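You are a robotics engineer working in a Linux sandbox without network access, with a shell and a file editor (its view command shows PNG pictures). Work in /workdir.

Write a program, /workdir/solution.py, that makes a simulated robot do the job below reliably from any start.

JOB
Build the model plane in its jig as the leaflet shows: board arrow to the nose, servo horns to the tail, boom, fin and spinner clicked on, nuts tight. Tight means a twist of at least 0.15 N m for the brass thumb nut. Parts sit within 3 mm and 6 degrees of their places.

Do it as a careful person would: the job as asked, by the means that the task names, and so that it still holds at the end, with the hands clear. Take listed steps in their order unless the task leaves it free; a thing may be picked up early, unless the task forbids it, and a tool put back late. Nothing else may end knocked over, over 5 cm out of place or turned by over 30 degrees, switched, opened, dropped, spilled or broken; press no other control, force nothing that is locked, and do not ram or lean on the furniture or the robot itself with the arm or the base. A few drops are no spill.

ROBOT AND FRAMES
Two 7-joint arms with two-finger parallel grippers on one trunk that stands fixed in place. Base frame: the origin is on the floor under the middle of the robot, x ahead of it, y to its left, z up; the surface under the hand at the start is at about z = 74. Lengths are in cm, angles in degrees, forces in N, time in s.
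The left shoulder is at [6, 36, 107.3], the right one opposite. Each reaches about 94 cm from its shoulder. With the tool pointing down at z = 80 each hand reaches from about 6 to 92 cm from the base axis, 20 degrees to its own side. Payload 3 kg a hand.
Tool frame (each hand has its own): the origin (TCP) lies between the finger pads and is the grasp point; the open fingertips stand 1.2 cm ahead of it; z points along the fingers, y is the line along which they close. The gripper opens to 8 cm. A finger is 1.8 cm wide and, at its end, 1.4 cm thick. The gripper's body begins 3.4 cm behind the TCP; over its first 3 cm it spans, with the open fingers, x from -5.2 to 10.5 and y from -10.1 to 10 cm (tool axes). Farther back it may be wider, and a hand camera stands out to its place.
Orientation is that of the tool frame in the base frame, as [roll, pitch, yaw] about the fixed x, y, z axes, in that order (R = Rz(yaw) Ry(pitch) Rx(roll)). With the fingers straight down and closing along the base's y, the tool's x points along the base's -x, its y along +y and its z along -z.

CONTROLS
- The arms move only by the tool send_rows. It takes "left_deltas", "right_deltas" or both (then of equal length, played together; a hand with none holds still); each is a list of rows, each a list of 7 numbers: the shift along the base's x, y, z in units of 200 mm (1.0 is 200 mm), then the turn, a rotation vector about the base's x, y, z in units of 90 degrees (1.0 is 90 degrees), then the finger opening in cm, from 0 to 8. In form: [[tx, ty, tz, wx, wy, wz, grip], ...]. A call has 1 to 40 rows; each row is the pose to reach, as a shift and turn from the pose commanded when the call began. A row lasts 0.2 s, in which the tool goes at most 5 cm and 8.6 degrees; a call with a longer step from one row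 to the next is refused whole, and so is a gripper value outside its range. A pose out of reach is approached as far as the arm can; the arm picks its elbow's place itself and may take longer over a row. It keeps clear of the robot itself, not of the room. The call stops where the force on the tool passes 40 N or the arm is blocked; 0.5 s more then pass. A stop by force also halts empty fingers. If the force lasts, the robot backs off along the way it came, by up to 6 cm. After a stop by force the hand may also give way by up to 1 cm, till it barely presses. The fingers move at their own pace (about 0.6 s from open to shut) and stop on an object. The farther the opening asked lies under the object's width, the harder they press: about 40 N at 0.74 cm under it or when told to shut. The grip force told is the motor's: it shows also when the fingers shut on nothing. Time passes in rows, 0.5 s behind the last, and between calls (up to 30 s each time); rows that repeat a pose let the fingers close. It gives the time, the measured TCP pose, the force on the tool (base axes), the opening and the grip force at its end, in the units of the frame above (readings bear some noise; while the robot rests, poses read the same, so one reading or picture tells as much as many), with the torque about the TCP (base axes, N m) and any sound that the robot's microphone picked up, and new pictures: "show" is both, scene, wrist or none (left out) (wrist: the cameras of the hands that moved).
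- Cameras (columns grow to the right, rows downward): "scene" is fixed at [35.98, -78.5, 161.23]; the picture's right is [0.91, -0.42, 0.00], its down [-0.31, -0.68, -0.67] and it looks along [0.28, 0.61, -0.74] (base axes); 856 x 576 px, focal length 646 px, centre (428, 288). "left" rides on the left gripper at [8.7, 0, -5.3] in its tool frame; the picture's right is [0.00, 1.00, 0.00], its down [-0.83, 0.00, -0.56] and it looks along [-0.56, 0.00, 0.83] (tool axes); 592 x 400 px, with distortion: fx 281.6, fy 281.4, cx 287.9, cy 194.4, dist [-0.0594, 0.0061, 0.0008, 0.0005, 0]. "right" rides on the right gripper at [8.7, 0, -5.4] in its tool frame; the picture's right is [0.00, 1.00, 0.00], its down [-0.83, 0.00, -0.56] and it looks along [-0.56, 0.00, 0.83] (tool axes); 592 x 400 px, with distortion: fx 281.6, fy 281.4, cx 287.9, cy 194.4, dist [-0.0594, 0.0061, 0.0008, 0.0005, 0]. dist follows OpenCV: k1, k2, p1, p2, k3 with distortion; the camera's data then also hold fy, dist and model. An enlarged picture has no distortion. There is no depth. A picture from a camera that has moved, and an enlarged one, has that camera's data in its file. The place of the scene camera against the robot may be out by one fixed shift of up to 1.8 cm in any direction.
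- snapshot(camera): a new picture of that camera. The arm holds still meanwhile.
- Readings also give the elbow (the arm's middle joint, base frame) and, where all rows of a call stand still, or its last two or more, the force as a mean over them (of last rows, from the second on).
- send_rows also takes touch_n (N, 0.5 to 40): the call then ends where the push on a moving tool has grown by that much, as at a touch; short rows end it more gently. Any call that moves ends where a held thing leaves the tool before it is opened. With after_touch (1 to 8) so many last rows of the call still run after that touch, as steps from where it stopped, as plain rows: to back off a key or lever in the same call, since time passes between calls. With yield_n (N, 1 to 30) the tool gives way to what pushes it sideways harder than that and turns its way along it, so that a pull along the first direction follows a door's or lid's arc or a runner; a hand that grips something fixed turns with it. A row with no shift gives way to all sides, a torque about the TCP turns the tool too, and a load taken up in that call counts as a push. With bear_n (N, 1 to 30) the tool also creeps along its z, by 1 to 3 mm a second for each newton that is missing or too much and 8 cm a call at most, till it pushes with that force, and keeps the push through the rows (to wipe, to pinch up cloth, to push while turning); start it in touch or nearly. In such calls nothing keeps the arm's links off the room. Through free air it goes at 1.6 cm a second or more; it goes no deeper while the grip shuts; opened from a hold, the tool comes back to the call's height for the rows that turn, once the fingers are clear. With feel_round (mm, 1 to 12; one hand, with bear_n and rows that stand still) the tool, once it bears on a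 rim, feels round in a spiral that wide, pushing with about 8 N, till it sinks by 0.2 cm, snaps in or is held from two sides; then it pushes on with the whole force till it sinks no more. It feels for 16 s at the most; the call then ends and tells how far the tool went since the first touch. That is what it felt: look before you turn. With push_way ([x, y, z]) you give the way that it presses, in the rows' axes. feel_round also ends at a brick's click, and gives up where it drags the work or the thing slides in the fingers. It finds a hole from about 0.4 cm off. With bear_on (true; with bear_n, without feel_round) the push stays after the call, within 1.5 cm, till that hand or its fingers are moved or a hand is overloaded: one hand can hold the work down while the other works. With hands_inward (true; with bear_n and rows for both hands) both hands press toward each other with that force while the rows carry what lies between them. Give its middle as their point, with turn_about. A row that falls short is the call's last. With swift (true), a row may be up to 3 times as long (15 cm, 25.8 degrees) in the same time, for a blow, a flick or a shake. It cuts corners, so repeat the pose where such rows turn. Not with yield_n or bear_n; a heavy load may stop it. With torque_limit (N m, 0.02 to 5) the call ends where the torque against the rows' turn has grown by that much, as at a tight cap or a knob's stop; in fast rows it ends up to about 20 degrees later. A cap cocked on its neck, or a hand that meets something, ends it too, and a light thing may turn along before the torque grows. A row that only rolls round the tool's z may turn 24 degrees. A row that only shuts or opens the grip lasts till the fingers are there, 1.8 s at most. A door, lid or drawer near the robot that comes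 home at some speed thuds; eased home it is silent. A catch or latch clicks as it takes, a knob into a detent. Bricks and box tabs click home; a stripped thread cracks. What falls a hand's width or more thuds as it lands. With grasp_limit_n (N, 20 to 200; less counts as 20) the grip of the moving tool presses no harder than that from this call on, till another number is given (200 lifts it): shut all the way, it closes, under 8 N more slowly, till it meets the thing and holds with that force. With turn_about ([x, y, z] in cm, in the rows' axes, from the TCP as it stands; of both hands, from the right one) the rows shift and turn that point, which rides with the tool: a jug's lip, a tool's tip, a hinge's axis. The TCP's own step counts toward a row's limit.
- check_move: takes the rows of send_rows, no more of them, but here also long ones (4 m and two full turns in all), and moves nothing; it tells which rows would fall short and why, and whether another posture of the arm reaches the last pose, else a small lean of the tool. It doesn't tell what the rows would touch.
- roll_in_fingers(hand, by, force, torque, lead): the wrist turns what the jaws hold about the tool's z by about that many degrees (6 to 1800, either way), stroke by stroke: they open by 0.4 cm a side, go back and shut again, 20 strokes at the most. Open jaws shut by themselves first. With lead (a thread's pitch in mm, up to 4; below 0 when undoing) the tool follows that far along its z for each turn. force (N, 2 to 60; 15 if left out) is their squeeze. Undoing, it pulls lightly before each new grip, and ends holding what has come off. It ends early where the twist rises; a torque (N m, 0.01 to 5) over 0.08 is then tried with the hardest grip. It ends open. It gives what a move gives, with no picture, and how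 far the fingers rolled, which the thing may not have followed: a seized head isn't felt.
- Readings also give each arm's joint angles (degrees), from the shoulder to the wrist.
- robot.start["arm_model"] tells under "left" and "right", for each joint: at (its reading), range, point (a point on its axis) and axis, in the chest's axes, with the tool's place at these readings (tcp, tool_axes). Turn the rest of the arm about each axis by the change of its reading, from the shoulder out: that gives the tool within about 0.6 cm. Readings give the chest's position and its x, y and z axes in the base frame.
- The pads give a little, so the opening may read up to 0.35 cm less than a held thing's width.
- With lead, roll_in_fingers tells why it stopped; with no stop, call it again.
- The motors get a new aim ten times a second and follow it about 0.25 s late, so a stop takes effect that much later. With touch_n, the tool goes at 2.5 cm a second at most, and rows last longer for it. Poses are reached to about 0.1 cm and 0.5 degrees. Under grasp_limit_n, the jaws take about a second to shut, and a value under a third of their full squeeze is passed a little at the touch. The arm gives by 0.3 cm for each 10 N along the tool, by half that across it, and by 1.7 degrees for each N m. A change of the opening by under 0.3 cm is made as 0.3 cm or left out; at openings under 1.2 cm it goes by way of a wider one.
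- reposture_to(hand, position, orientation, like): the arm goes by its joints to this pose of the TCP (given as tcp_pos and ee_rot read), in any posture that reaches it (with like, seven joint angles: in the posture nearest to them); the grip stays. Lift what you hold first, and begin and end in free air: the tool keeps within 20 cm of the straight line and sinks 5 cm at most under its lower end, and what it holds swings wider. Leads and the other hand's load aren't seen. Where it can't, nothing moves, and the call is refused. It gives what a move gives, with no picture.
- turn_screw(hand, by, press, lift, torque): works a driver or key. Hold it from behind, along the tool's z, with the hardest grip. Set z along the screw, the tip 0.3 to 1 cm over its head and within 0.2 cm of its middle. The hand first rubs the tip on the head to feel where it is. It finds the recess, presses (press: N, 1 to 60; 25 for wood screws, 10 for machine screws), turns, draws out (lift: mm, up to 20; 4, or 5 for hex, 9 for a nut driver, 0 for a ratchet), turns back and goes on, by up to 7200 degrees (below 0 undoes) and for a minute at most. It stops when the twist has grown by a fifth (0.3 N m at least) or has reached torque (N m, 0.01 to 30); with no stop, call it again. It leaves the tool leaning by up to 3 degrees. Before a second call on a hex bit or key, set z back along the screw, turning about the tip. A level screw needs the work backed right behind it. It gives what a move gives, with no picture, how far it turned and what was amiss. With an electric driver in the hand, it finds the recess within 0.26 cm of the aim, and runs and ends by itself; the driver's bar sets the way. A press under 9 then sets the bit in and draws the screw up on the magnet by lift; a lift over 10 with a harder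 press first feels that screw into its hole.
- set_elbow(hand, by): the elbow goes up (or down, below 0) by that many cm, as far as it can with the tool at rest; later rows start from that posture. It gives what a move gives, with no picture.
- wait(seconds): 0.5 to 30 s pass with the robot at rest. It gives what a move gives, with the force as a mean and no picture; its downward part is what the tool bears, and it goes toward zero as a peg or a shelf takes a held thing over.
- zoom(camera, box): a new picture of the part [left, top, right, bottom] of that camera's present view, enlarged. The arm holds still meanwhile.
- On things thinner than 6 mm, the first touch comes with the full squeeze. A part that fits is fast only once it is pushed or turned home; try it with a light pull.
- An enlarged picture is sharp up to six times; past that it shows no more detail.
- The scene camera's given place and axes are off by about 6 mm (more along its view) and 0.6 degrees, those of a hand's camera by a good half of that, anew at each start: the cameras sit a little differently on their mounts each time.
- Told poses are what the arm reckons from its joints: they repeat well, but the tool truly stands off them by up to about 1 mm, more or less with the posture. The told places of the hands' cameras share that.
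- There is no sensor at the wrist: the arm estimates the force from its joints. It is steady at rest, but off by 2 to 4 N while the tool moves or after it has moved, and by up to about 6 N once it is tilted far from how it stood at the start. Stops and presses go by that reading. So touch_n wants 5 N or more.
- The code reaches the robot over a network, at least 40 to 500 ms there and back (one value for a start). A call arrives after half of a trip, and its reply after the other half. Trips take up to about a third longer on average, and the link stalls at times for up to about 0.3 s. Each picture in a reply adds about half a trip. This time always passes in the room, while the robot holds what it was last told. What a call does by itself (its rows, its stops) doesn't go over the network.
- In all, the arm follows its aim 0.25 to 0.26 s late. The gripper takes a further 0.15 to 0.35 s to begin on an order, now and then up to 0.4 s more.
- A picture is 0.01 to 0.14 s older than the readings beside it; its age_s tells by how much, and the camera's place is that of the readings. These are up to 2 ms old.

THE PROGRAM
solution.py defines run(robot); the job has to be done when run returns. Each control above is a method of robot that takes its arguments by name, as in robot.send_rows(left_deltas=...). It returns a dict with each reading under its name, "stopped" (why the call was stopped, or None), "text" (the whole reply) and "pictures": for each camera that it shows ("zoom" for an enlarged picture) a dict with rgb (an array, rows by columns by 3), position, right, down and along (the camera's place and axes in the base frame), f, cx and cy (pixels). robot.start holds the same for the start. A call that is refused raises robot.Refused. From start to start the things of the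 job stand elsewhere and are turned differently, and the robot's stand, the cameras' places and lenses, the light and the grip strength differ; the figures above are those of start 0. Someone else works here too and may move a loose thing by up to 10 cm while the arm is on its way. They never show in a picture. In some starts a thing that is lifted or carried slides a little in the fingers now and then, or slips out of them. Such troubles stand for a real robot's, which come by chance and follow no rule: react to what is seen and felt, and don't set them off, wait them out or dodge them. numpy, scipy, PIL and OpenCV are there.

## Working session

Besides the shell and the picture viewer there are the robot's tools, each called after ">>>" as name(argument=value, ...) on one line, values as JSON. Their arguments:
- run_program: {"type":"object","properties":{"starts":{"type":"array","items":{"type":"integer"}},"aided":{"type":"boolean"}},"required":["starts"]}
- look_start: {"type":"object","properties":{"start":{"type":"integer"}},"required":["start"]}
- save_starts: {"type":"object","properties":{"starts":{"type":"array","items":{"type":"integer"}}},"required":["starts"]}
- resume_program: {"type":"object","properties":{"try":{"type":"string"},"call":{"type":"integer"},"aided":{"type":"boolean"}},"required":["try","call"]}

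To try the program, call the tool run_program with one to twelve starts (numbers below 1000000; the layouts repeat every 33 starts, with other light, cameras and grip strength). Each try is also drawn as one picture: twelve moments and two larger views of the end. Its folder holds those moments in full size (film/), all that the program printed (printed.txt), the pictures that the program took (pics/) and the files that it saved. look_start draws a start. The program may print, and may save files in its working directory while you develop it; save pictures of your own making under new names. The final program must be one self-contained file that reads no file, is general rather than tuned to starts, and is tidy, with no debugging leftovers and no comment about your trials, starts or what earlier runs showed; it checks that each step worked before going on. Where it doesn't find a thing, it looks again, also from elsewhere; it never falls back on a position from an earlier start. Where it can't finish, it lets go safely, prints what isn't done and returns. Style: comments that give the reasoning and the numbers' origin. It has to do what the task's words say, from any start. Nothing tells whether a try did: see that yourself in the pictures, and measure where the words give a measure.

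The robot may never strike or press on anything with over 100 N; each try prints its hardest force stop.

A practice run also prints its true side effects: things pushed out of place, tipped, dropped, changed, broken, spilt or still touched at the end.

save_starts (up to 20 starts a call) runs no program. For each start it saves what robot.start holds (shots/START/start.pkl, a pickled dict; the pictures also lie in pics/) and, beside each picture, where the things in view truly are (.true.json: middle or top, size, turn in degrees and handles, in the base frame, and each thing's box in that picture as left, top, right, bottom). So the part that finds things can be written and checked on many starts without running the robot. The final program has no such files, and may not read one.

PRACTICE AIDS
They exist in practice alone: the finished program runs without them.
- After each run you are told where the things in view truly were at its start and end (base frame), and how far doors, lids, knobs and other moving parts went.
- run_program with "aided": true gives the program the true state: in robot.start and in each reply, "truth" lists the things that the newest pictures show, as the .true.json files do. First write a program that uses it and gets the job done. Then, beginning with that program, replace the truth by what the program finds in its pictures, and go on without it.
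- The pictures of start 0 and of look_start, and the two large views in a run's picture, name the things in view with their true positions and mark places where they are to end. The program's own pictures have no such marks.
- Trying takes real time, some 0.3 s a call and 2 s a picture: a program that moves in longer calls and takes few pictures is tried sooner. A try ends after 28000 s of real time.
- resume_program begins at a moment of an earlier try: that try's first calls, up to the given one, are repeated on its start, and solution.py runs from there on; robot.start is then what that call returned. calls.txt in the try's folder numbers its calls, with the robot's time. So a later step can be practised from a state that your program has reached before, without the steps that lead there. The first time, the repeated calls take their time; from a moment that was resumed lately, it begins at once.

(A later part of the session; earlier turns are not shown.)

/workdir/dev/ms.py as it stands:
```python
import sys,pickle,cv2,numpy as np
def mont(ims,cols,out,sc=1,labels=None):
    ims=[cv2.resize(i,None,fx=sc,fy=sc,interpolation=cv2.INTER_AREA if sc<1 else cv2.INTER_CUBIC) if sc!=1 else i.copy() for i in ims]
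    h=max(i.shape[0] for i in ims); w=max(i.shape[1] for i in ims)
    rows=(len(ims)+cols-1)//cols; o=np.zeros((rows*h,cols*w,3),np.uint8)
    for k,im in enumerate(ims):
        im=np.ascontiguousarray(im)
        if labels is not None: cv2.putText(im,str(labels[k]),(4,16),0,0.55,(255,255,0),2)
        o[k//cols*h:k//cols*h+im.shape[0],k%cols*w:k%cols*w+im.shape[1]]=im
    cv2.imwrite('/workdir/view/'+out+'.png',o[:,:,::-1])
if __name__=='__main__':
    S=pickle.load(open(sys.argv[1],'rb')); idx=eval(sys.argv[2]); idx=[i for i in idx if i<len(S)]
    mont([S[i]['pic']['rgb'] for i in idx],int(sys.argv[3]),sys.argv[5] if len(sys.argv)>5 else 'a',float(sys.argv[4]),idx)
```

View /workdir/view/a.png

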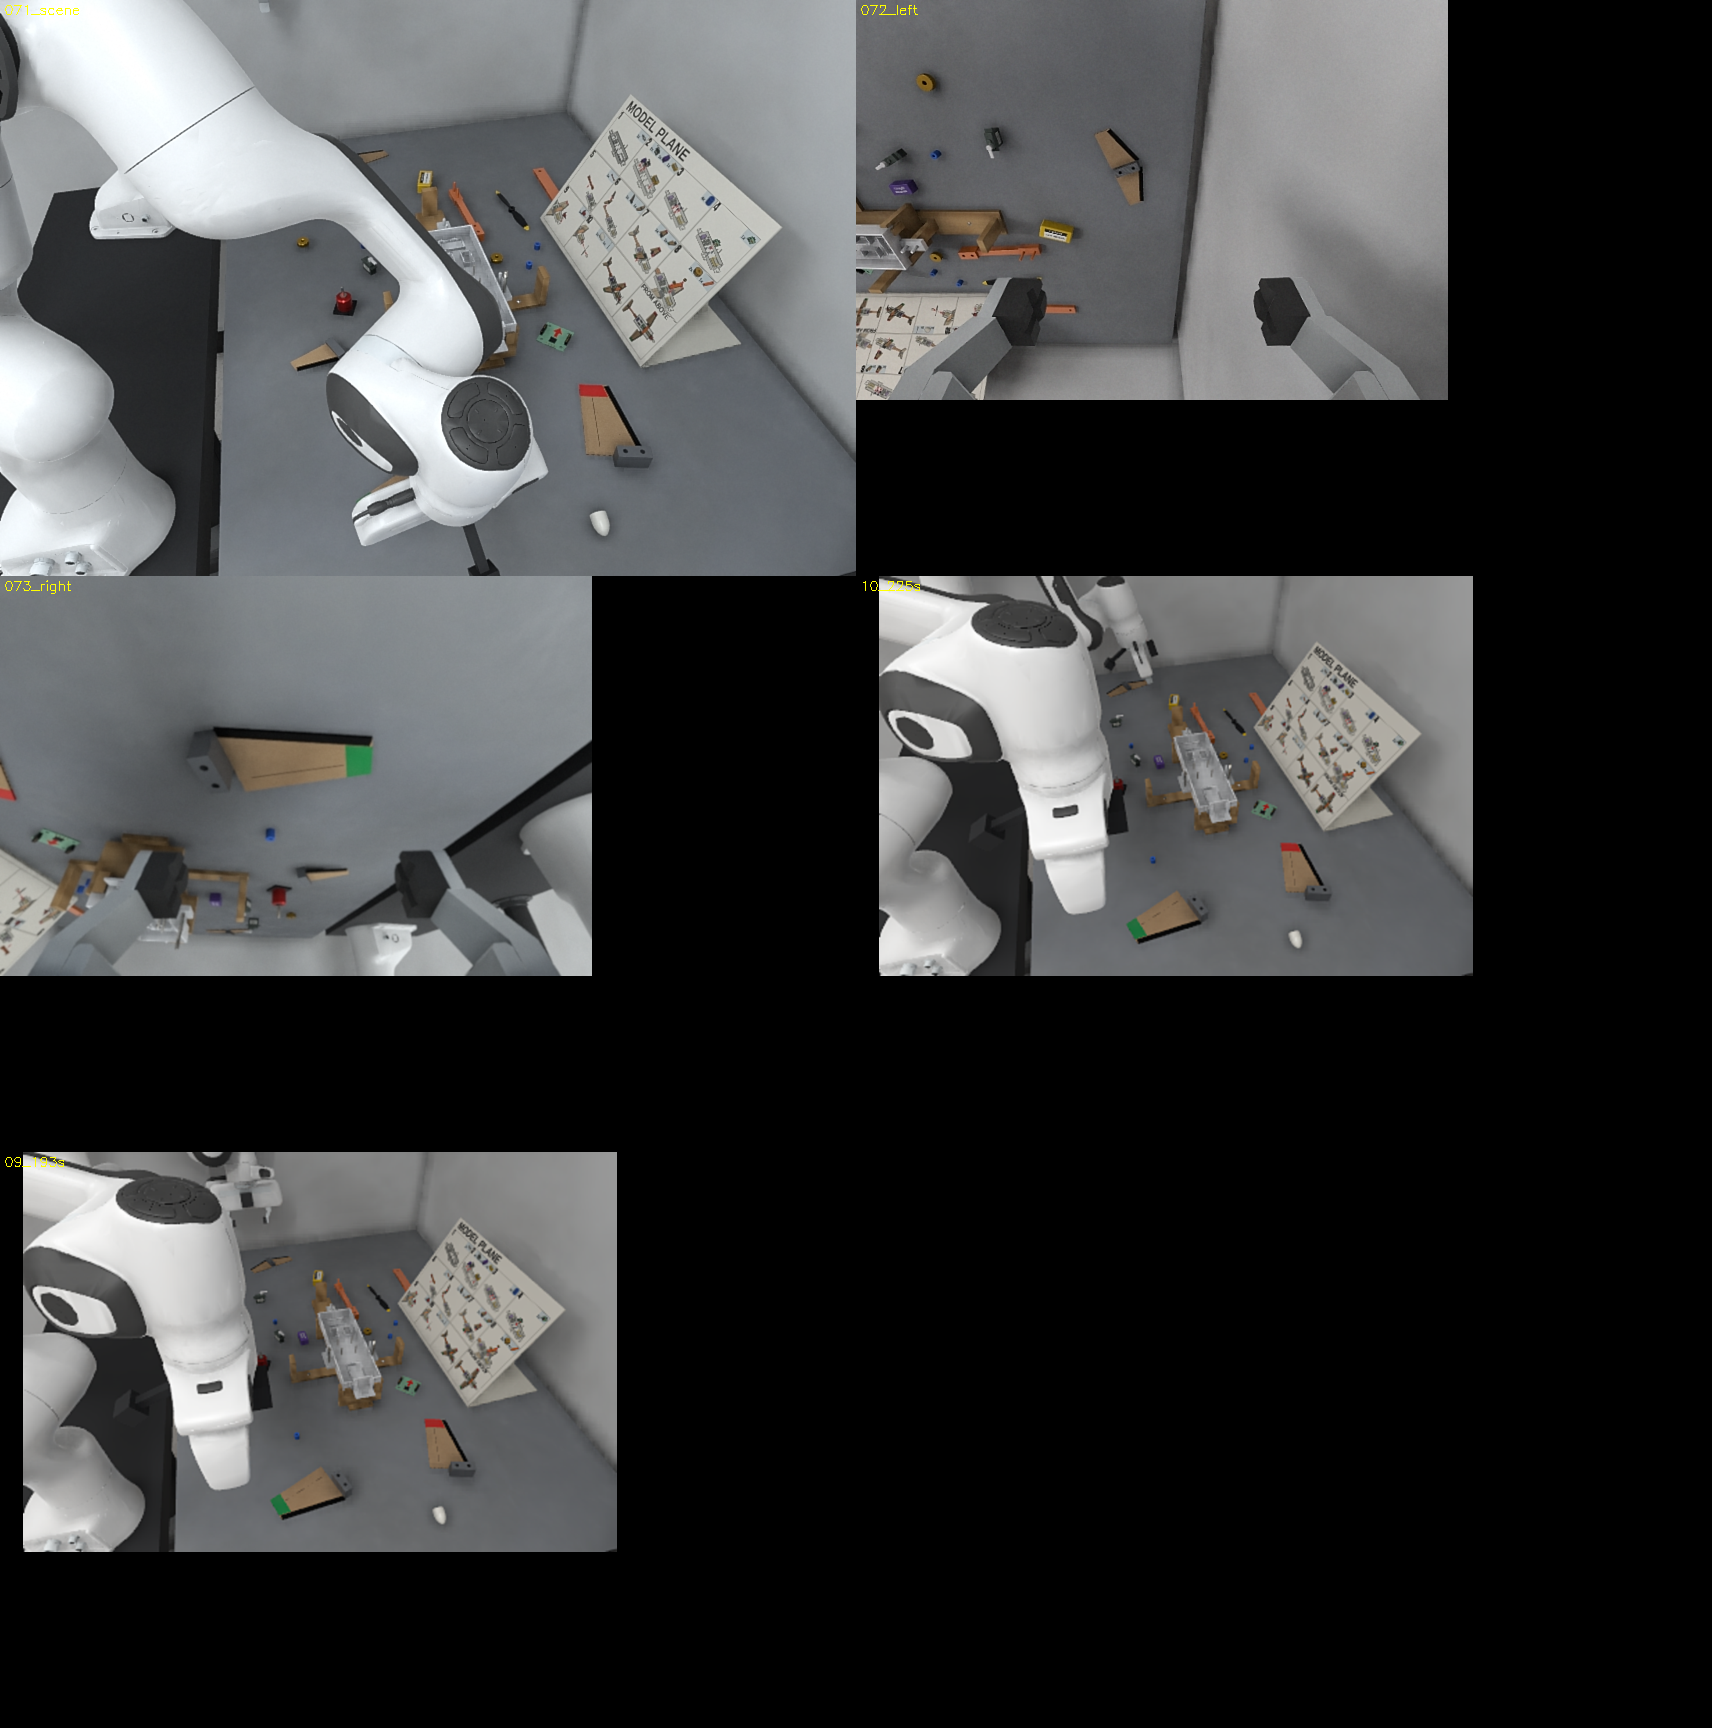

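View /workdir/view/b.png

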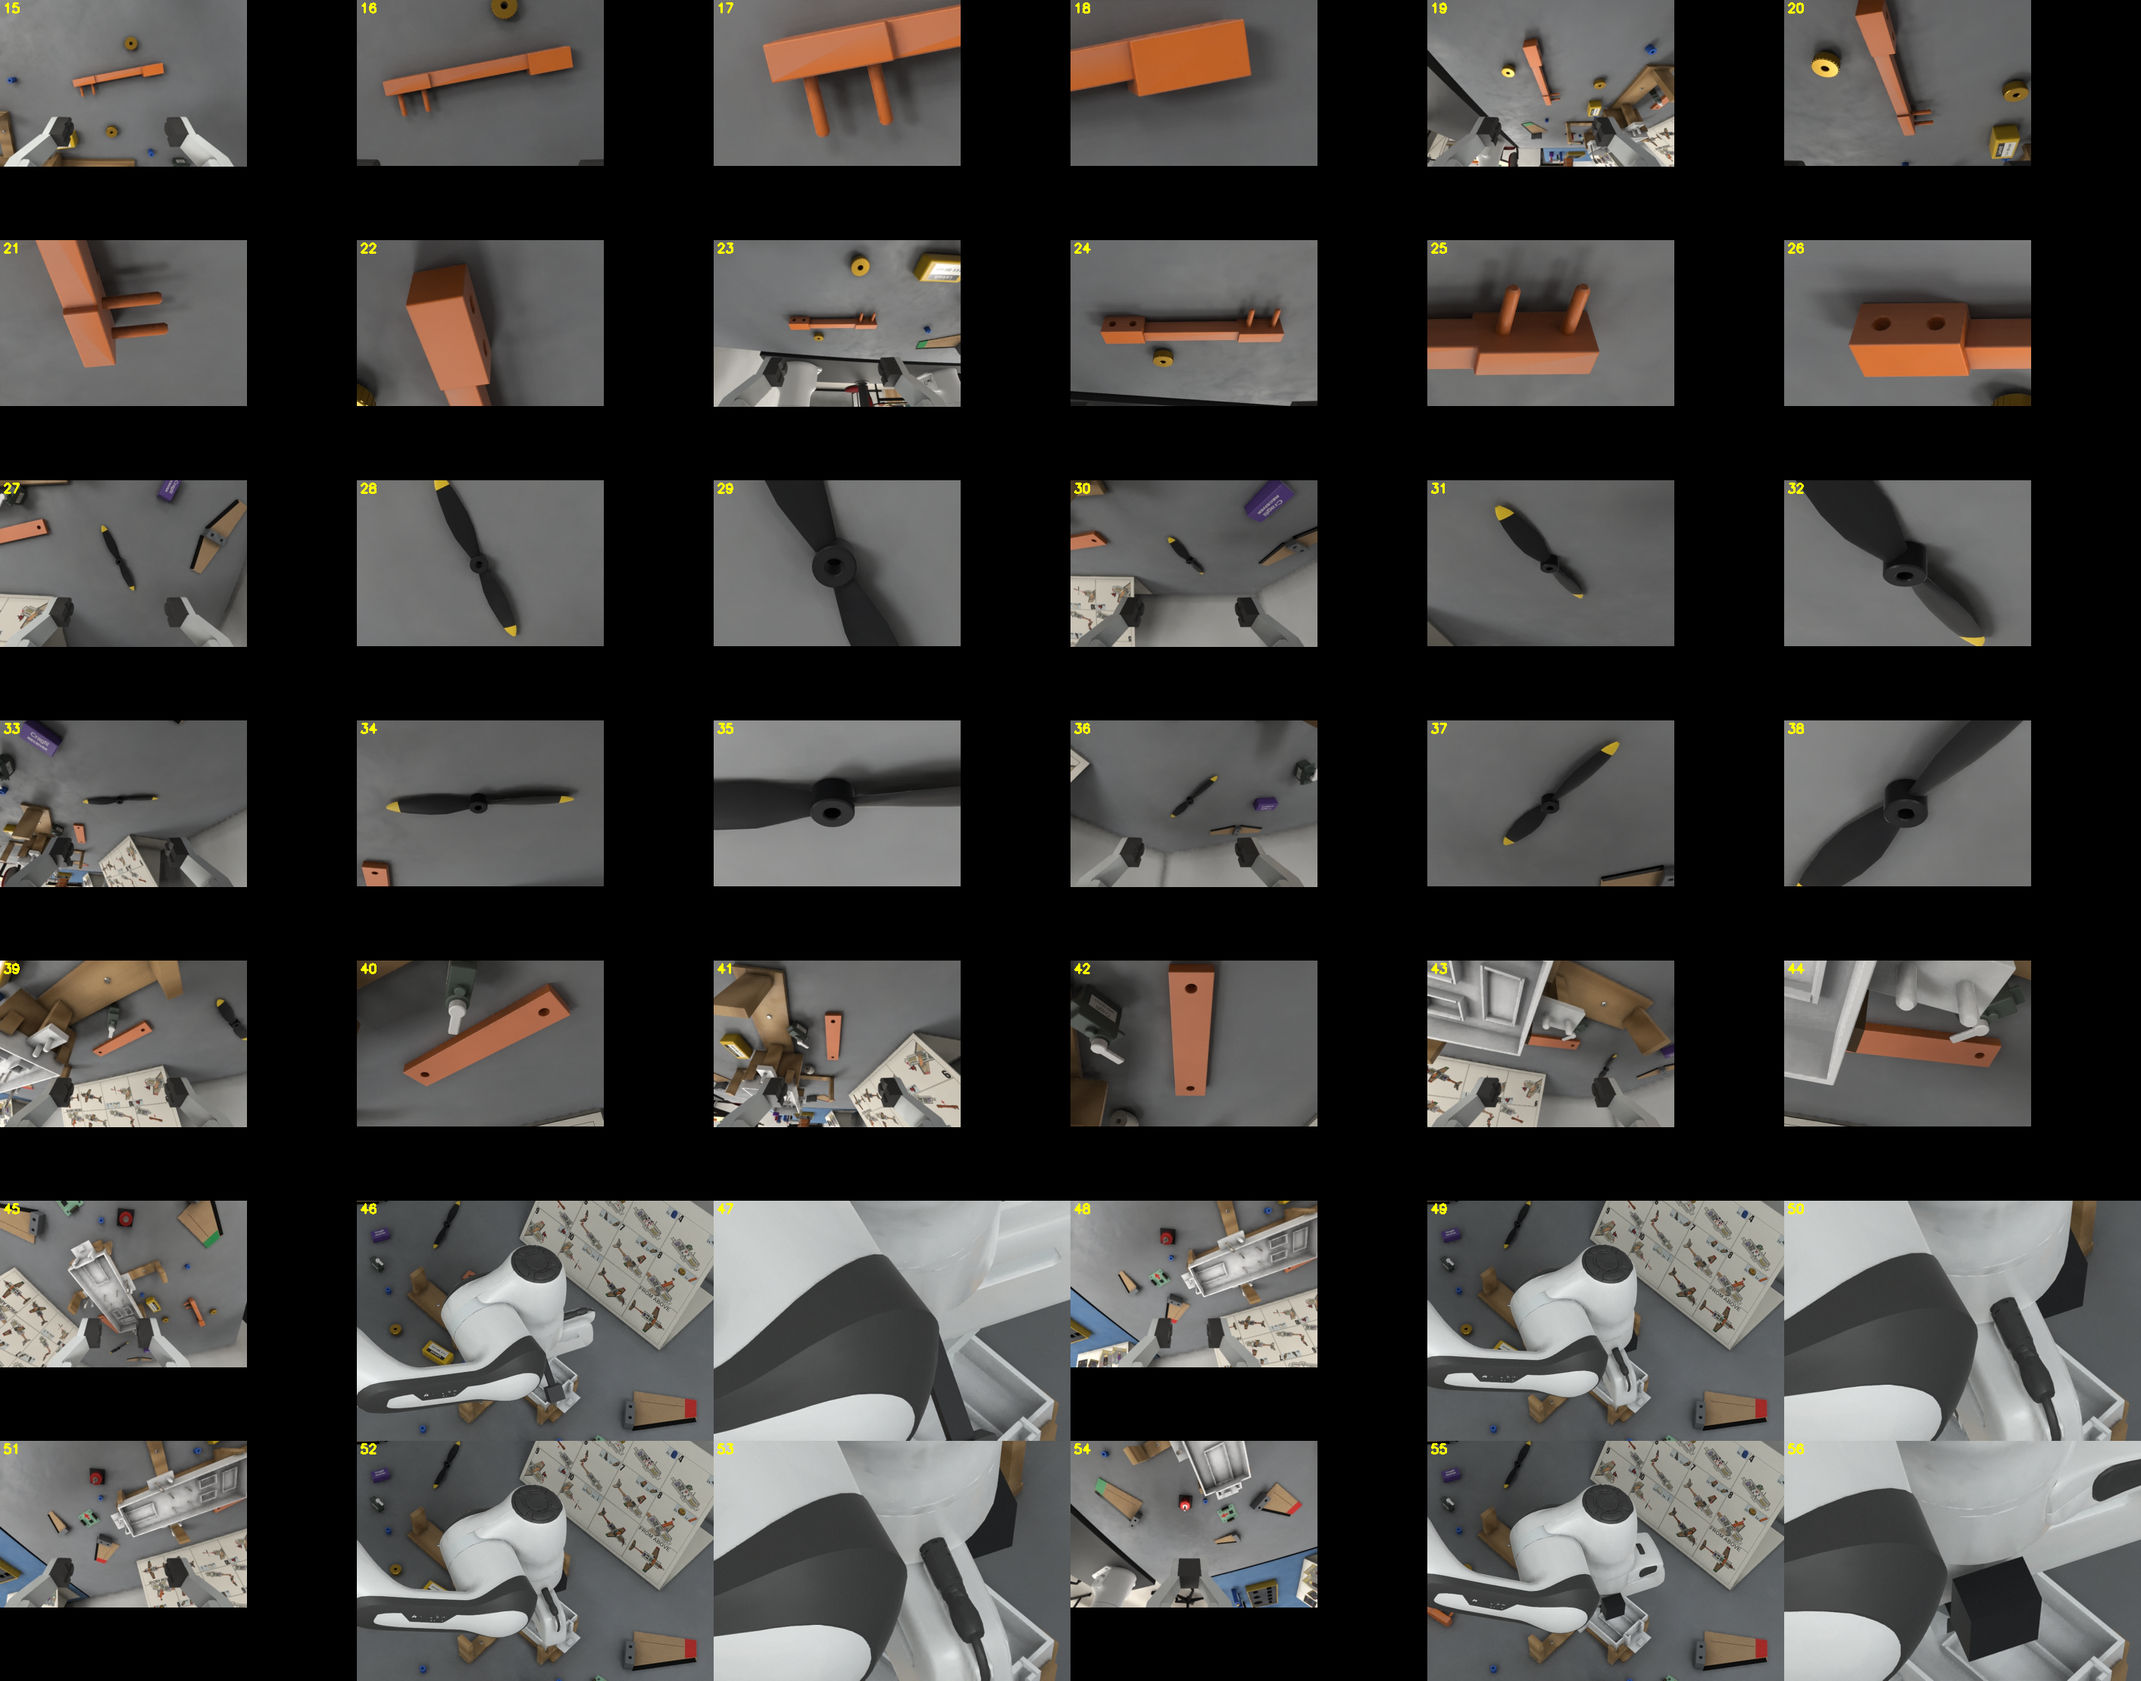

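```bash
mkdir -p /workdir/src; cd /workdir; cat > src/a_geom.py <<'EOF'
import itertools

import cv2
import numpy as np
from scipy.spatial import ConvexHull
from scipy.spatial.transform import Rotation

# ----------------------------------------------------------------------------------------------
# Poses and shapes.  Lengths are in cm, angles in degrees, poses are 4 x 4 matrices.
# ----------------------------------------------------------------------------------------------

X, Y, Z = np.eye(3)


def unit(v):
    v = np.asarray(v, float)
    return v / (np.linalg.norm(v, axis=-1, keepdims=True) + 1e-12)


def rotation(vector):
    """Rotation matrix of a rotation vector in radians."""
    return cv2.Rodrigues(np.asarray(vector, float))[0]


def rotvec(R):
    return Rotation.from_matrix(R[:3, :3]).as_rotvec()


def shift(x=0.0, y=0.0, z=0.0):
    T = np.eye(4)
    T[:3, 3] = x, y, z
    return T


def turn(axis, degrees):
    T = np.eye(4)
    T[:3, :3] = rotation(np.asarray(axis, float) * np.radians(degrees))
    return T


def pose(R, p):
    T = np.eye(4)
    T[:3, :3], T[:3, 3] = R[:3, :3], p
    return T


def inv(T):
    return pose(T[:3, :3].T, -T[:3, :3].T @ T[:3, 3])


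def apply(T, points):
    return np.asarray(points, float) @ T[:3, :3].T + T[:3, 3]


def nudge(v):
    """The pose for six numbers: a shift, then a rotation vector in radians."""
    return pose(rotation(v[3:]), v[:3])


def angle_between(A, B):
    return np.degrees(np.arccos(np.clip((np.trace(A[:3, :3].T @ B[:3, :3]) - 1) / 2, -1, 1)))


def blend(A, B, s):
    """The pose that lies the fraction s of the way from A to B."""
    return pose(rotation(s * rotvec(B[:3, :3] @ A[:3, :3].T)) @ A[:3, :3], A[:3, 3] + s * (B[:3, 3] - A[:3, 3]))


def ring(x, y, z, r, n=32):
    a = np.arange(n) * 2 * np.pi / n
    return np.c_[x + r * np.cos(a), y + r * np.sin(a), np.full(n, z)]


class Solid:
    """A convex body, given by its corners, with the name of its colour."""

    def __init__(self, points, paint, traced=True):
        self.hull = ConvexHull(np.asarray(points, float))
        self.points = self.hull.points[self.hull.vertices]
        _, first, self.face = np.unique(self.hull.equations.round(4) + 0.0, axis=0, return_index=True,
                                        return_inverse=True)
        self.planes = self.hull.equations[first]
        self.paint, self.traced = paint, traced

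    def edges(self):
        """Each edge as its two ends and the normals of the two faces that meet in it."""
        hull, face = self.hull, self.face.ravel()
        for i, neighbours in enumerate(hull.neighbors):
            for k, j in enumerate(neighbours):
                if i < j and face[i] != face[j]:
                    a, b = hull.points[np.delete(hull.simplices[i], k)]
                    yield a, b, hull.equations[i, :3], hull.equations[j, :3]


def box(x0, x1, y0, y1, z0, z1, paint, radius=0.0, traced=True):
    """A block, with its edges rounded to that radius."""
    if not radius:
        return Solid(list(itertools.product((x0, x1), (y0, y1), (z0, z1))), paint, traced)
    low, high = np.minimum([x0, y0, z0], [x1, y1, z1]), np.maximum([x0, y0, z0], [x1, y1, z1])
    octant = unit([v for v in itertools.product(range(5), repeat=3) if sum(v) == 4])
    signs = np.array(list(itertools.product((-1, 1), repeat=3)))
    return Solid(np.vstack([np.where(s > 0, high - radius, low + radius) + radius * s * octant for s in signs]),
                 paint, traced)


def lathe(x, y, profile, paint, n=32, frame=None, traced=True):
    """A round body about an upright axis, from (height, radius) pairs."""
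    points = np.vstack([ring(x, y, z, r, n) for z, r in profile])
    return Solid(points if frame is None else apply(frame, points), paint, traced)


def slab(outline, z0, z1, paint, frame=None, traced=True):
    points = np.array([(x, y, z) for x, y in outline for z in (z0, z1)], float)
    return Solid(points if frame is None else apply(frame, points), paint, traced)


def mark(outline, z, paint, frame=None, up=1):
    """A flat patch on a face: a label, a stripe or the mouth of a hole."""
    points = np.array([(p[0], p[1], z) for p in outline], float)
    frame = np.eye(4) if frame is None else frame
    return apply(frame, points), up * frame[:3, 2], paint


def hole(x, y, z, r, frame=None, up=1):
    return mark(ring(x, y, z, r, 20), z, "hole", frame, up)


def rectangle(x0, x1, y0, y1):
    return [(x0, y0), (x1, y0), (x1, y1), (x0, y1)]


class Shape:
    """A thing made of convex solids and flat marks, with its edges cut into short pieces."""

    def __init__(self, solids, marks=(), step=0.08):
        self.solids, self.marks = list(solids), list(marks)
        self.planes = np.vstack([s.planes for s in self.solids])
        self.starts = np.cumsum([0] + [len(s.planes) for s in self.solids[:-1]])
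        self.points = np.vstack([s.points for s in self.solids])
        low, high = self.points.min(0), self.points.max(0)
        self.middle, self.size = (low + high) / 2, high - low
        self.radius = np.linalg.norm(self.points - self.middle, axis=1).max()
        edges = [(*e, i) for i, s in enumerate(self.solids) if s.traced for e in s.edges()]
        edges += [(a, b, normal, normal, -1) for points, normal, _ in self.marks
                  for a, b in zip(points, np.roll(points, 1, 0))]
        self.at = np.zeros((0, 3))
        if edges:
            self._cut(*(np.array(column) for column in zip(*edges)), step)

    def _cut(self, a, b, n1, n2, owner, step):
        length = np.linalg.norm(b - a, axis=1)
        count = np.ceil(length / step).astype(int)
        i = np.repeat(np.arange(len(a)), count)
        s = (np.arange(len(i)) - np.repeat(np.cumsum(count) - count, count) + 0.5) / count[i]
        at, n1, n2 = a[i] + s[:, None] * (b - a)[i], n1[i], n2[i]
        # Where another solid lies on one of its faces, an edge is a seam or a soft inner corner.
        seam = (self.depth(at + 0.004 * n1 - 0.004 * unit(n2 - n1 * np.sum(n1 * n2, 1, keepdims=True))) > 0) \
            | (self.depth(at + 0.004 * n2 - 0.004 * unit(n1 - n2 * np.sum(n1 * n2, 1, keepdims=True))) > 0)
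        keep = ~seam
        self.at, self.n1, self.n2, i = at[keep], n1[keep], n2[keep], i[keep]
        self.along, self.length, self.owner = unit(b - a)[i], (length / count)[i], owner[i]
        # Faces that meet at under 28 degrees stand for a curved surface: only its outline shows.
        self.smooth = (np.sum(self.n1 * self.n2, 1) > 0.88) & (self.owner >= 0)

    def depth(self, points):
        """How deep each point lies in the shape; negative outside, and then never an overestimate of the gap."""
        out = np.empty(len(points))
        for k in range(0, len(points), 2000):
            heights = points[k:k + 2000] @ self.planes[:, :3].T + self.planes[:, 3]
            out[k:k + 2000] = -np.maximum.reduceat(heights, self.starts, axis=1).min(1)
        return out

    def hides(self, eye, points, grown=-0.012):
        """Which points the shape, grown by that much, hides from the eye (all in the shape's frame)."""
        rays = points - eye
        s = np.clip((self.middle - eye) @ rays.T / np.sum(rays * rays, 1), 0, 1)
        near = np.flatnonzero(np.linalg.norm(eye + s[:, None] * rays - self.middle, axis=1) < self.radius + grown + 0.1)
        hidden = np.zeros(len(points), bool)
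        if len(near):
            slope = (rays[near] @ self.planes[:, :3].T).astype(np.float32)
            slope[slope == 0] = 1e-9
            t = -(self.planes[:, :3] @ eye + self.planes[:, 3] - grown).astype(np.float32) / slope
            enter = np.maximum.reduceat(np.where(slope < 0, t, 0), self.starts, axis=1)
            leave = np.minimum.reduceat(np.where(slope > 0, t, 1), self.starts, axis=1)
            hidden[near] = (np.maximum(enter, 0) < np.minimum(leave, 1)).any(1)
        return hidden
EOF
cat > src/c_vision.py <<'EOF'


# ----------------------------------------------------------------------------------------------
# Pictures, and fitting a shape's edges to them.
# ----------------------------------------------------------------------------------------------

class Picture:
    """One picture as from a plain pinhole camera.  T is the camera's pose: x right, y down, z ahead."""

    def __init__(self, data, mount_error=None):
        rgb = np.ascontiguousarray(data["rgb"][:, :, :3])
        self.height, self.width = rgb.shape[:2]
        # The told centre counts from the picture's corner, OpenCV from the first pixel's middle.
        self.f, self.centre = float(data["f"]), np.array([data["cx"], data["cy"]], float) - 0.5
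        if data.get("dist") is not None:
            K = np.array([[self.f, 0, self.centre[0]], [0, data.get("fy", self.f), self.centre[1]], [0, 0, 1]])
            plain = K.copy()
            plain[1, 1] = self.f
            maps = cv2.initUndistortRectifyMap(K, np.array(data["dist"], float), None, plain,
                                               (self.width, self.height), cv2.CV_32FC1)
            rgb = cv2.remap(rgb, *maps, cv2.INTER_CUBIC, borderMode=cv2.BORDER_REPLICATE)
        self.rgb = rgb
        axes = np.array([data["right"], data["down"], data["along"]], float).T
        self.told = pose(Rotation.from_matrix(axes).as_matrix(), data["position"])
        self.T = self.told if mount_error is None else self.told @ mount_error
        self._smooth = None

    @property
    def eye(self):
        return self.T[:3, 3]

    @property
    def smooth(self):
        if self._smooth is None:
            self._smooth = cv2.GaussianBlur(self.rgb.astype(np.float32), (0, 0), 0.8)
        return self._smooth

    def pixels(self, local):
        """Where points given in the camera's frame show."""
        return self.centre + self.f * local[..., :2] / np.maximum(local[..., 2:], 1e-3)

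    def project(self, points):
        return self.pixels(apply(inv(self.T), points))

    def inside(self, uv, border=0):
        return (uv[..., 0] >= border) & (uv[..., 0] <= self.width - 1 - border) \
            & (uv[..., 1] >= border) & (uv[..., 1] <= self.height - 1 - border)

    def on_level(self, uv, z):
        """The points at height z that show at these pixels."""
        uv = np.asarray(uv, float)
        rays = np.concatenate([(uv - self.centre) / self.f, np.ones(uv.shape[:-1] + (1,))], -1) @ self.T[:3, :3].T
        return self.eye + rays * (z - self.eye[2]) / np.minimum(rays[..., 2:], -1e-3)


class Trace:
    """The edges of a shape that should show in a picture, and the steps in colour found beside them.

    `reach` is how many pixels to either side are searched; `others` are (shape, pose) pairs that may hide it.
    """

    def __init__(self, picture, shape, T, reach, others=(), most=500, region=None):
        self.picture = picture
        M = inv(picture.T) @ T
        eye = inv(M)[:3, 3]
        rays = unit(eye - shape.at)
        c1, c2 = np.sum(shape.n1 * rays, 1), np.sum(shape.n2 * rays, 1)
        i = np.flatnonzero(np.where(shape.smooth, c1 * c2 < 0, np.maximum(c1, c2) > 0.1))
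        if region is not None:
            i = i[region(shape.at[i])]
        local = apply(M, shape.at[i])
        uv = picture.pixels(local)
        seen = (local[:, 2] > 1) & picture.inside(uv, 4)
        i, local, uv = i[seen], local[seen], uv[seen]
        tangent = picture.pixels(local + shape.along[i] @ M[:3, :3].T * shape.length[i, None]) - uv
        run = np.cumsum(np.linalg.norm(tangent, axis=1))
        spacing = max(2.5, run[-1] / (1.5 * most)) if len(run) else 1
        pick = np.flatnonzero(np.diff(np.floor(run / spacing), prepend=0) > 0)
        pick = pick[~shape.hides(eye, shape.at[i[pick]])]
        for other, place in others:
            N = inv(place) @ T
            pick = pick[~other.hides(apply(N, eye), apply(N, shape.at[i[pick]]), other.slack)]
        self.index = i[pick]
        self.at, self.uv, self.tangent = shape.at[self.index], uv[pick], unit(tangent[pick])
        self.outline = (c1 * c2)[self.index] < 0
        self.normal = self.tangent[:, ::-1] * (1, -1)
        self._search(int(np.ceil(reach)) + 1)

    def _search(self, reach, keep=4):
        n = len(self.at)
        self.offset, self.strength = np.zeros((n, keep)), np.zeros((n, keep))
        if not n:
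            return
        s = np.arange(-reach - 1, reach + 2)
        line = self.uv[:, None] + s[None, :, None] * self.normal[:, None]
        profile = sum(cv2.remap(self.picture.smooth, (line + k * self.tangent[:, None]).astype(np.float32), None,
                                cv2.INTER_LINEAR, borderMode=cv2.BORDER_REPLICATE) for k in (-1.5, 0, 1.5)) / 3
        step = np.linalg.norm(profile[:, 2:] - profile[:, :-2], axis=2) / (2 * np.sqrt(3))
        before, here, after = step[:, :-2], step[:, 1:-1], step[:, 2:]
        # A peak counts by how far it stands over its flanks, which leaves out soft shadows.
        padded = np.pad(step, ((0, 0), (3, 3)), mode="edge")
        flank = (padded[:, 1:-7] + padded[:, 7:-1]) / 2
        peak = np.where((here >= before) & (here > after), np.maximum(here - 0.7 * flank, 0), 0)
        best = np.argsort(-peak, axis=1)[:, :keep]
        fine = 0.5 * (before - after) / np.minimum(before - 2 * here + after, -1e-6)
        rows = np.arange(n)[:, None]
        self.offset[:, :best.shape[1]] = best - (reach - 1) + np.clip(fine[rows, best], -0.5, 0.5)
        # Grain gives steps of under 1 grey level a pixel; from about 4 on, a step is surely an edge.
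        self.strength[:, :best.shape[1]] = peak[rows, best] ** 2 / (peak[rows, best] ** 2 + 2.0 ** 2)

    def misfit(self, M, sigma, at=None):
        """For the shape at pose M in the camera's frame: each point's distance to its edge in pixels,
        how much to trust that, and the distance's derivative by the point's place in the camera's frame."""
        local = apply(M, self.at if at is None else at)
        moved = np.sum((self.picture.pixels(local) - self.uv) * self.normal, 1)
        gaps = self.offset - moved[:, None]
        chance = self.strength * np.exp(-0.5 * (gaps / sigma) ** 2)
        total = chance.sum(1)
        gap = (chance * gaps).sum(1) / (total + 1e-12)
        scale = self.picture.f / local[:, 2:]
        slope = np.c_[self.normal * scale, -np.sum(self.normal * local[:, :2], 1, keepdims=True) * scale / local[:, 2:]]
        return gap, total / (total + 0.25), slope

    def support(self, M, sigma=1.0):
        """For each point, how surely an edge lies within about sigma pixels of it (0 to 1)."""
        moved = np.sum((self.picture.pixels(apply(M, self.at)) - self.uv) * self.normal, 1)
        return (self.strength * np.exp(-0.5 * ((self.offset - moved[:, None]) / sigma) ** 2)).max(1)


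def by_nudge(slope, points):
    """Derivatives by the six numbers of a nudge, from those by the nudged points."""
    return np.c_[slope, np.cross(points, slope)]
EOF
sed -i 's/def __init__(self, solids, marks=(), step=0.08):/def __init__(self, solids, marks=(), step=0.08, slack=0.03):/; s/self.solids, self.marks = list(solids), list(marks)/self.solids, self.marks, self.slack = list(solids), list(marks), slack/' src/a_geom.py
cat > dev/dv.py <<'EOF'
import sys,pickle,os
sys.path.insert(0,'/workdir/dev')
exec(open('/workdir/src/a_geom.py').read()); 
if os.path.exists('/workdir/src/b_kit.py'): exec(open('/workdir/src/b_kit.py').read())
exec(open('/workdir/src/c_vision.py').read())
from ms import mont
np.set_printoptions(precision=3,suppress=True,linewidth=170)
def load(run,ME=None):
    S=pickle.load(open(f'/workdir/runs/{run}/shots.pkl','rb'))
    for s in S: s['P']=Picture(s['pic'],None if not ME or s['side'] not in ME else ME[s['side']])
    return S
def tri(pics,uvs):
    A=np.zeros((3,3)); b=np.zeros(3)
    for p,uv in zip(pics,uvs):
        d=unit(p.T[:3,:3]@np.r_[(np.array(uv)-p.centre)/p.f,1]); Q=np.eye(3)-np.outer(d,d); A+=Q; b+=Q@p.eye
    return np.linalg.solve(A,b)
def overlay(p,items,sc=1,others=()):
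    im=cv2.resize(p.rgb,None,fx=sc,fy=sc,interpolation=cv2.INTER_CUBIC)
    for sh,T in items:
        t=Trace(p,sh,T,3,[(a,b) for a,b in list(items)+list(others) if a is not sh or b is not T],most=1500); su=t.support(inv(p.T)@T,1.0)
        for uv,s in zip(t.uv,su):
            u,v=((uv+.5)*sc-.5).round().astype(int); im[v,u]=(0,255,0) if s>.4 else (255,0,255)
    return im
def ortho(p,F,x0,x1,y0,y1,z,res,grid=1.0):
    """rectify onto plane z of frame F; x to the right, y up"""
    xs=np.arange(x0,x1,res); ys=np.arange(y1,y0,-res); G=np.stack([*np.meshgrid(xs,ys),np.full((len(ys),len(xs)),z)],-1)
    uv=p.project(apply(F,G)).astype(np.float32); im=cv2.remap(p.rgb,uv,None,cv2.INTER_CUBIC)
    if grid:
        o=im.copy()
        for x in np.arange(np.ceil(x0/grid)*grid,x1,grid):
            u=int(round((x-x0)/res)); cv2.line(o,(u,0),(u,len(ys)),(0,255,255),1); cv2.putText(im,f'{x:g}',(u+2,len(ys)-4),0,.35,(255,255,0),1); cv2.putText(o,f'{x:g}',(u+2,len(ys)-4),0,.35,(255,255,0),1)
        for y in np.arange(np.ceil(y0/grid)*grid,y1,grid):
            v=int(round((y1-y)/res)); cv2.line(o,(0,v),(len(xs),v),(0,255,255),1); cv2.putText(im,f'{y:g}',(2,v-2),0,.35,(255,255,0),1); cv2.putText(o,f'{y:g}',(2,v-2),0,.35,(255,255,0),1)
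        im=cv2.addWeighted(im,.75,o,.25,0)
    return im
def bundle(build,par,free,groups,ME,sig=(4,2,1.2),cams=True,others=(),pose_sd=(9,9,9,1,1,1),jit=0.0,verbose=True):
    """groups: list of dict(T=pose, shots=[...], me={side:key}); fits shape parameters, poses and camera mounts.
    build(par)->Shape must keep topology under small changes"""
    keys=sorted(ME) if cams else []
    for sg in sig:
        sh=build(par); D=[]
        from scipy.spatial import cKDTree
        for k in free:
            q=dict(par); q[k]+=0.003; s2=build(q)
            if len(s2.at)==len(sh.at) and np.abs(s2.at-sh.at).max()<.02: D.append((s2.at-sh.at)/.003)
            else:
                f=lambda s:np.c_[s.at,(s.n1+s.n2)*.3,np.abs(s.along)*.3]
                j=cKDTree(f(s2)).query(f(sh))[1]; d=s2.at[j]-sh.at; d-=s2.along[j]*np.sum(d*s2.along[j],1,keepdims=True); d[np.linalg.norm(d,axis=1)>.008]=0; D.append(d/.003)
        D=np.array(D).reshape(len(free),len(sh.at),3); dp=np.zeros(len(free))
        TR=[]
        for gi,g in enumerate(groups):
            for s in g['shots']:
                s['P'].T=s['P'].told@ME[g['me'][s['side']]]@s.get('jit',np.eye(4)); px=sg*(1 if 'dist' not in s['pic'] else .6)
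                t=Trace(s['P'],sh,g['T'],3*px+1,g.get('others',()),most=900)
                if len(t.at)>10: TR.append((gi,s,t,max(px,.8)))
        stations=sorted({tuple(s['P'].told[:3,3]) for _,s,_,_ in TR}) if jit else []
        n=len(free)+6*len(groups)+6*len(keys)+6*len(stations)
        for it in range(6):
            H=np.zeros((n,n)); b=np.zeros(n); st=[]
            for gi,s,t,px in TR:
                g=groups[gi]; key=g['me'][s['side']]; M=inv(s['P'].told@ME[key]@s.get('jit',np.eye(4)))@g['T']
                at=t.at+np.einsum('k,knj->nj',dp,D[:,t.index]); gap,w,sl=t.misfit(M,px,at); so=sl@M[:3,:3]
                J=np.zeros((len(gap),n)); J[:,:len(free)]=np.einsum('nj,knj->nk',so,D[:,t.index]); o=len(free)+6*gi; J[:,o:o+6]=by_nudge(so,at)
                if cams: o=len(free)+6*len(groups)+6*keys.index(key); J[:,o:o+6]=-by_nudge(sl,apply(M,at))
                if jit: o=n-6*len(stations)+6*stations.index(tuple(s['P'].told[:3,3])); J[:,o:o+6]=-by_nudge(sl,apply(M,at))
                H+=J.T@(J*w[:,None]); b+=J.T@(gap*w); st.append((np.sum(w*gap**2),w.sum(),len(w)))
            pr=np.r_[np.full(len(free),200.),np.tile(1/np.array(pose_sd)**2,len(groups)),np.tile([20,20,20,1e4,1e4,1e4],len(keys)),np.tile(np.array([1,1,1,900,900,900])*10/max(jit,1e-3)**2,len(stations))]
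            for k,stn in enumerate(stations):
                s=[s for _,s,_,_ in TR if tuple(s['P'].told[:3,3])==stn][0]; Jm=s.get('jit',np.eye(4)); o=n-6*len(stations)+6*k; b[o:o+6]-=pr[o:o+6]*np.r_[Jm[:3,3],rotvec(Jm)]
            x=np.linalg.solve(H+np.diag(pr),b); dp+=x[:len(free)]
            for gi,g in enumerate(groups): g['T']=g['T']@nudge(x[len(free)+6*gi:][:6])
            for ki,k in enumerate(keys): ME[k]=ME[k]@nudge(x[len(free)+6*len(groups)+6*ki:][:6])
            for g in groups:
                for s in g['shots']:
                    stn=tuple(s['P'].told[:3,3])
                    if stn in stations: s['jit']=s.get('jit',np.eye(4))@nudge(x[n-6*len(stations)+6*stations.index(stn):][:6])
        for k,d in zip(free,dp): par[k]+=d
        st=np.array(st).sum(0)
        if verbose: print(f'sigma {sg}: rms {np.sqrt(st[0]/st[1]):.2f} px, matched {st[1]/st[2]:.2f}')
    for g in groups:
        for s in g['shots']: s['P'].T=s['P'].told@ME[g['me'][s['side']]]@s.get('jit',np.eye(4))
    if verbose: print({k:round(float(par[k]),3) for k in free})
def show(T): return np.r_[T[:3,3],Rotation.from_matrix(T[:3,:3]).as_euler('xyz',degrees=True)]
EOF
cat > dev/m1.py <<'EOF'
exec(open('/workdir/dev/dv.py').read())
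S=load('007_start3')
def raw(i,u,v,k=.8):
    p=S[i]['pic']; K=np.array([[p['f'],0,p['cx']],[0,p['f'],p['cy']],[0,0,1]])
    return cv2.undistortPoints(np.array([[[u/k,v/k]]]),K,p['dist'],P=K)[0,0]
P=lambda *i:[S[j]['P'] for j in i]
print('tail near',tri(P(0,8,12),[raw(0,323,157),raw(8,291,101),raw(12,253,241)]))
print('tail far',tri(P(0,8,12),[raw(0,306,209),raw(8,340,153),raw(12,174,241)]))
print('nose near',tri(P(0,4),[raw(0,68,158),raw(4,144,9)]))
EOF
python3 dev/m1.py
```

```text
tail near [62.909  9.375 83.246]
tail far [71.153  9.221 83.35 ]
nose near [ 62.192 -15.611  83.976]
```

```bash
cd /workdir; cat > dev/m2.py <<'EOF'
exec(open('/workdir/dev/dv.py').read())
S=load('007_start3')
F=shift(66.7,-3.2,74)@turn(Z,-91.6)
par=dict(L=12.5,W=4.2,H=9.4,w=.3,B=6.8)
def build(p):
    L,W,H,w,B=[p[k] for k in 'L W H w B'.split()]
    return Shape([box(-L,L,W-w,W,B,H,'w'),box(-L,L,-W,w-W,B,H,'w'),box(-L,w-L,w-W,W-w,B,H,'w'),box(L-w,L,w-W,W-w,B,H,'w'),box(-L,L,-W,W,B,B+.3,'w',traced=False)],step=.15)
ME={'left':np.eye(4),'right':np.eye(4)}
g=dict(T=F,shots=[s for s in S if 'dist' in s['pic']],me={'left':'left','right':'right'})
bundle(build,par,['L','W'],[g],ME,sig=(10,8,6,4,3))
bundle(build,par,['L','W','w','B'],[g],ME,sig=(3,2,1.5))
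g['shots']=S
bundle(build,par,['L','W','w','B'],[g],ME,sig=(5,3,2,1.2))
print(show(g['T']),[show(m) for m in ME.values()])
sh=build(par)
mont([overlay(S[i]['P'],[(sh,g['T'])]) for i in (0,20,3,15,28,45)],3,'a')
pickle.dump((g['T'],ME),open('/workdir/dev/cal3.pkl','wb'))
EOF
time python3 dev/m2.py
```

```text
sigma 10: rms 1.82 px, matched 0.86
sigma 8: rms 1.51 px, matched 0.85
sigma 6: rms 1.26 px, matched 0.83
sigma 4: rms 1.06 px, matched 0.79
sigma 3: rms 0.91 px, matched 0.75
{'L': 13.112, 'W': 4.551}
sigma 3: rms 0.74 px, matched 0.76
sigma 2: rms 0.69 px, matched 0.70
sigma 1.5: rms 0.57 px, matched 0.67
{'L': 12.923, 'W': 4.45, 'w': 0.005, 'B': 6.563}
sigma 5: rms 1.29 px, matched 0.80
sigma 3: rms 1.05 px, matched 0.75
sigma 2: rms 0.70 px, matched 0.70
sigma 1.2: rms 0.58 px, matched 0.63
{'L': 12.861, 'W': 4.356, 'w': -0.002, 'B': 6.706}
[ 67.246  -3.36   73.783   0.063  -0.047 -89.983] [array([-0.105,  0.312, -0.46 ,  0.188, -0.053,  0.302]), array([-0.187, -0.03 , -0.772,  0.019,  0.131, -0.487])]
real	0m1.698s
user	0m1.771s
sys	0m0.140s
```

View /workdir/view/a.png

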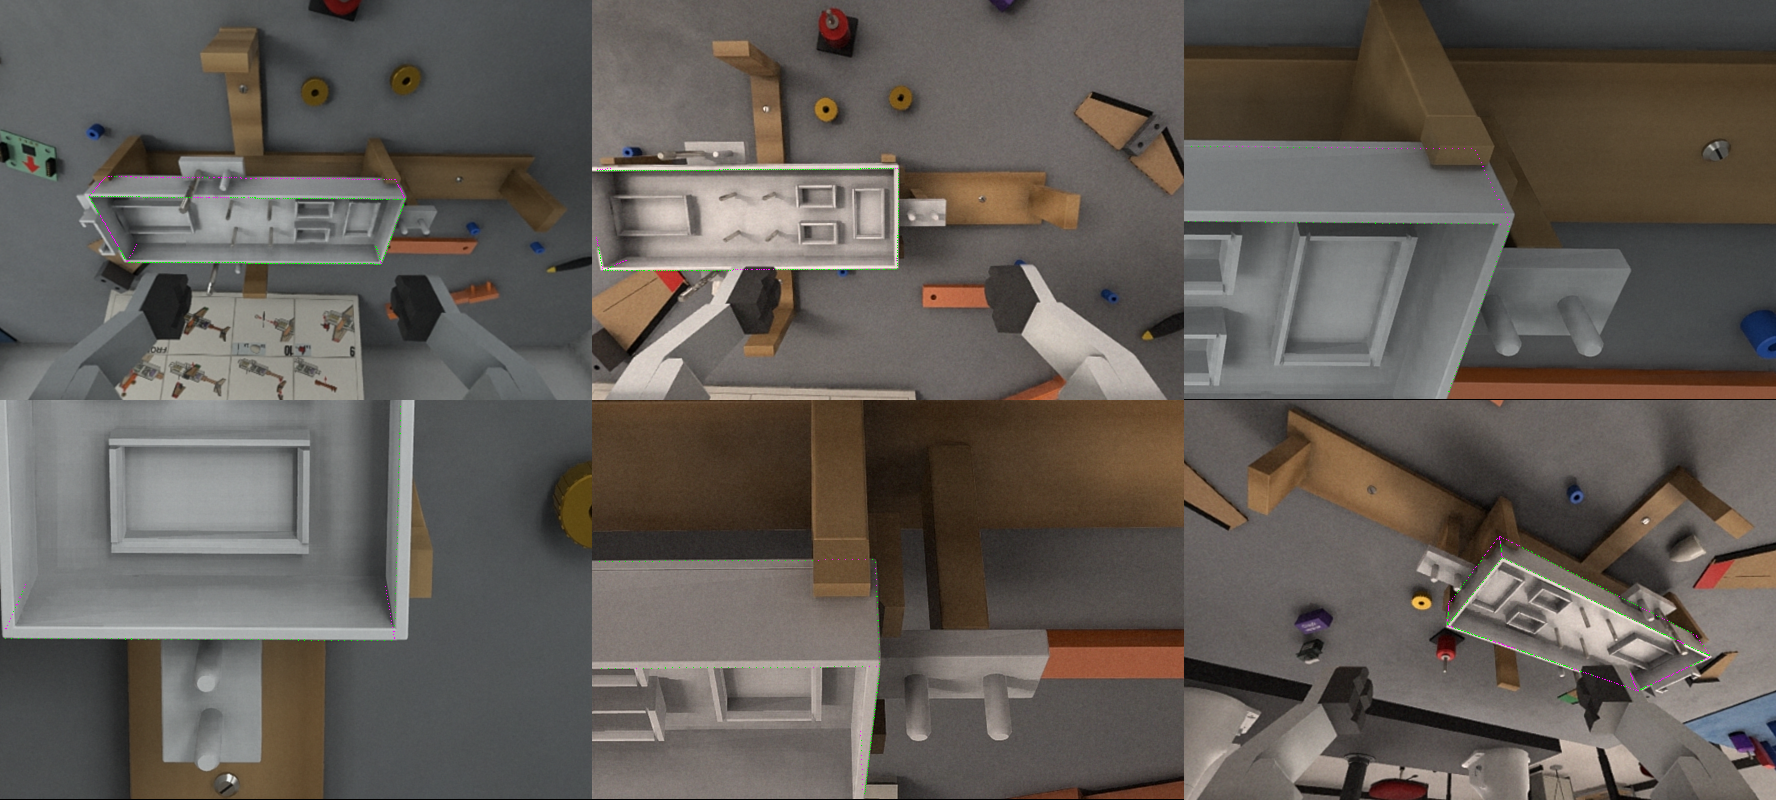

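```bash
cd /workdir; python3 - <<'EOF'
s=open('dev/m2.py').read()
s=s[:s.index("bundle(build,par,['L','W'],[g]")]+'''
par.update(L=13.,W=4.5); g['T']=shift(67.2,-3.4,73.8)@turn(Z,-90)
bundle(build,par,[],[g],ME,sig=(8,6,4,3,2))
g['shots']=S
bundle(build,par,[],[g],ME,sig=(6,4,3))
bundle(build,par,['L','W','B'],[g],ME,sig=(3,2,1.5),jit=.03)
bundle(build,par,['L','W','w','B'],[g],ME,sig=(1.5,1.2,1),jit=.03)
print(show(g['T']),[show(m) for m in ME.values()])
print(np.array([show(s['jit']) for s in S if 'dist' in s['pic']]))
F=g['T']
pickle.dump((F,ME,[s.get('jit',np.eye(4)) for s in S]),open('/workdir/dev/cal3.pkl','wb'))
mont([ortho(S[20]['P'],F,-31,17,-16,16,0.6,.05,2),ortho(S[12]['P'],F,-31,17,-16,16,6.8,.05,2)],2,'a')
'''
open('dev/m2.py','w').write(s)
EOF
python3 dev/m2.py
```

```text
sigma 8: rms 1.51 px, matched 0.85
sigma 6: rms 1.26 px, matched 0.83
sigma 4: rms 1.07 px, matched 0.79
sigma 3: rms 0.92 px, matched 0.75
sigma 2: rms 0.69 px, matched 0.68
{}
sigma 6: rms 1.54 px, matched 0.82
sigma 4: rms 1.06 px, matched 0.78
sigma 3: rms 0.91 px, matched 0.75
{}
sigma 3: rms 0.80 px, matched 0.75
sigma 2: rms 0.62 px, matched 0.71
sigma 1.5: rms 0.52 px, matched 0.69
{'L': 13.158, 'W': 4.554, 'B': 6.837}
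sigma 1.5: rms 0.47 px, matched 0.69
sigma 1.2: rms 0.42 px, matched 0.67
sigma 1: rms 0.40 px, matched 0.67
{'L': 13.03, 'W': 4.502, 'w': 0.282, 'B': 6.853}
[ 67.103  -3.518  73.815   0.08   -0.007 -90.093] [array([-0.042,  0.337, -0.516,  0.168, -0.187,  0.385]), array([-0.183, -0.039, -0.827, -0.044,  0.111, -0.36 ])]
[[-0.005  0.008  0.001  0.001 -0.012  0.007]
 [-0.003 -0.01  -0.002  0.021 -0.004 -0.006]
 [ 0.007 -0.002  0.     0.005  0.008 -0.005]
 [-0.003 -0.002  0.007 -0.001 -0.003 -0.   ]
 [-0.004  0.014  0.021 -0.027  0.013  0.006]
 [-0.003  0.007 -0.002 -0.01  -0.011  0.009]
 [ 0.001 -0.005 -0.006 -0.024  0.013  0.014]
 [ 0.002 -0.001 -0.006 -0.005 -0.008  0.002]
 [-0.004  0.01  -0.    -0.012 -0.003 -0.006]
 [ 0.008 -0.015  0.018  0.036  0.013 -0.013]
 [ 0.003 -0.003  0.001  0.005  0.003 -0.002]]
```

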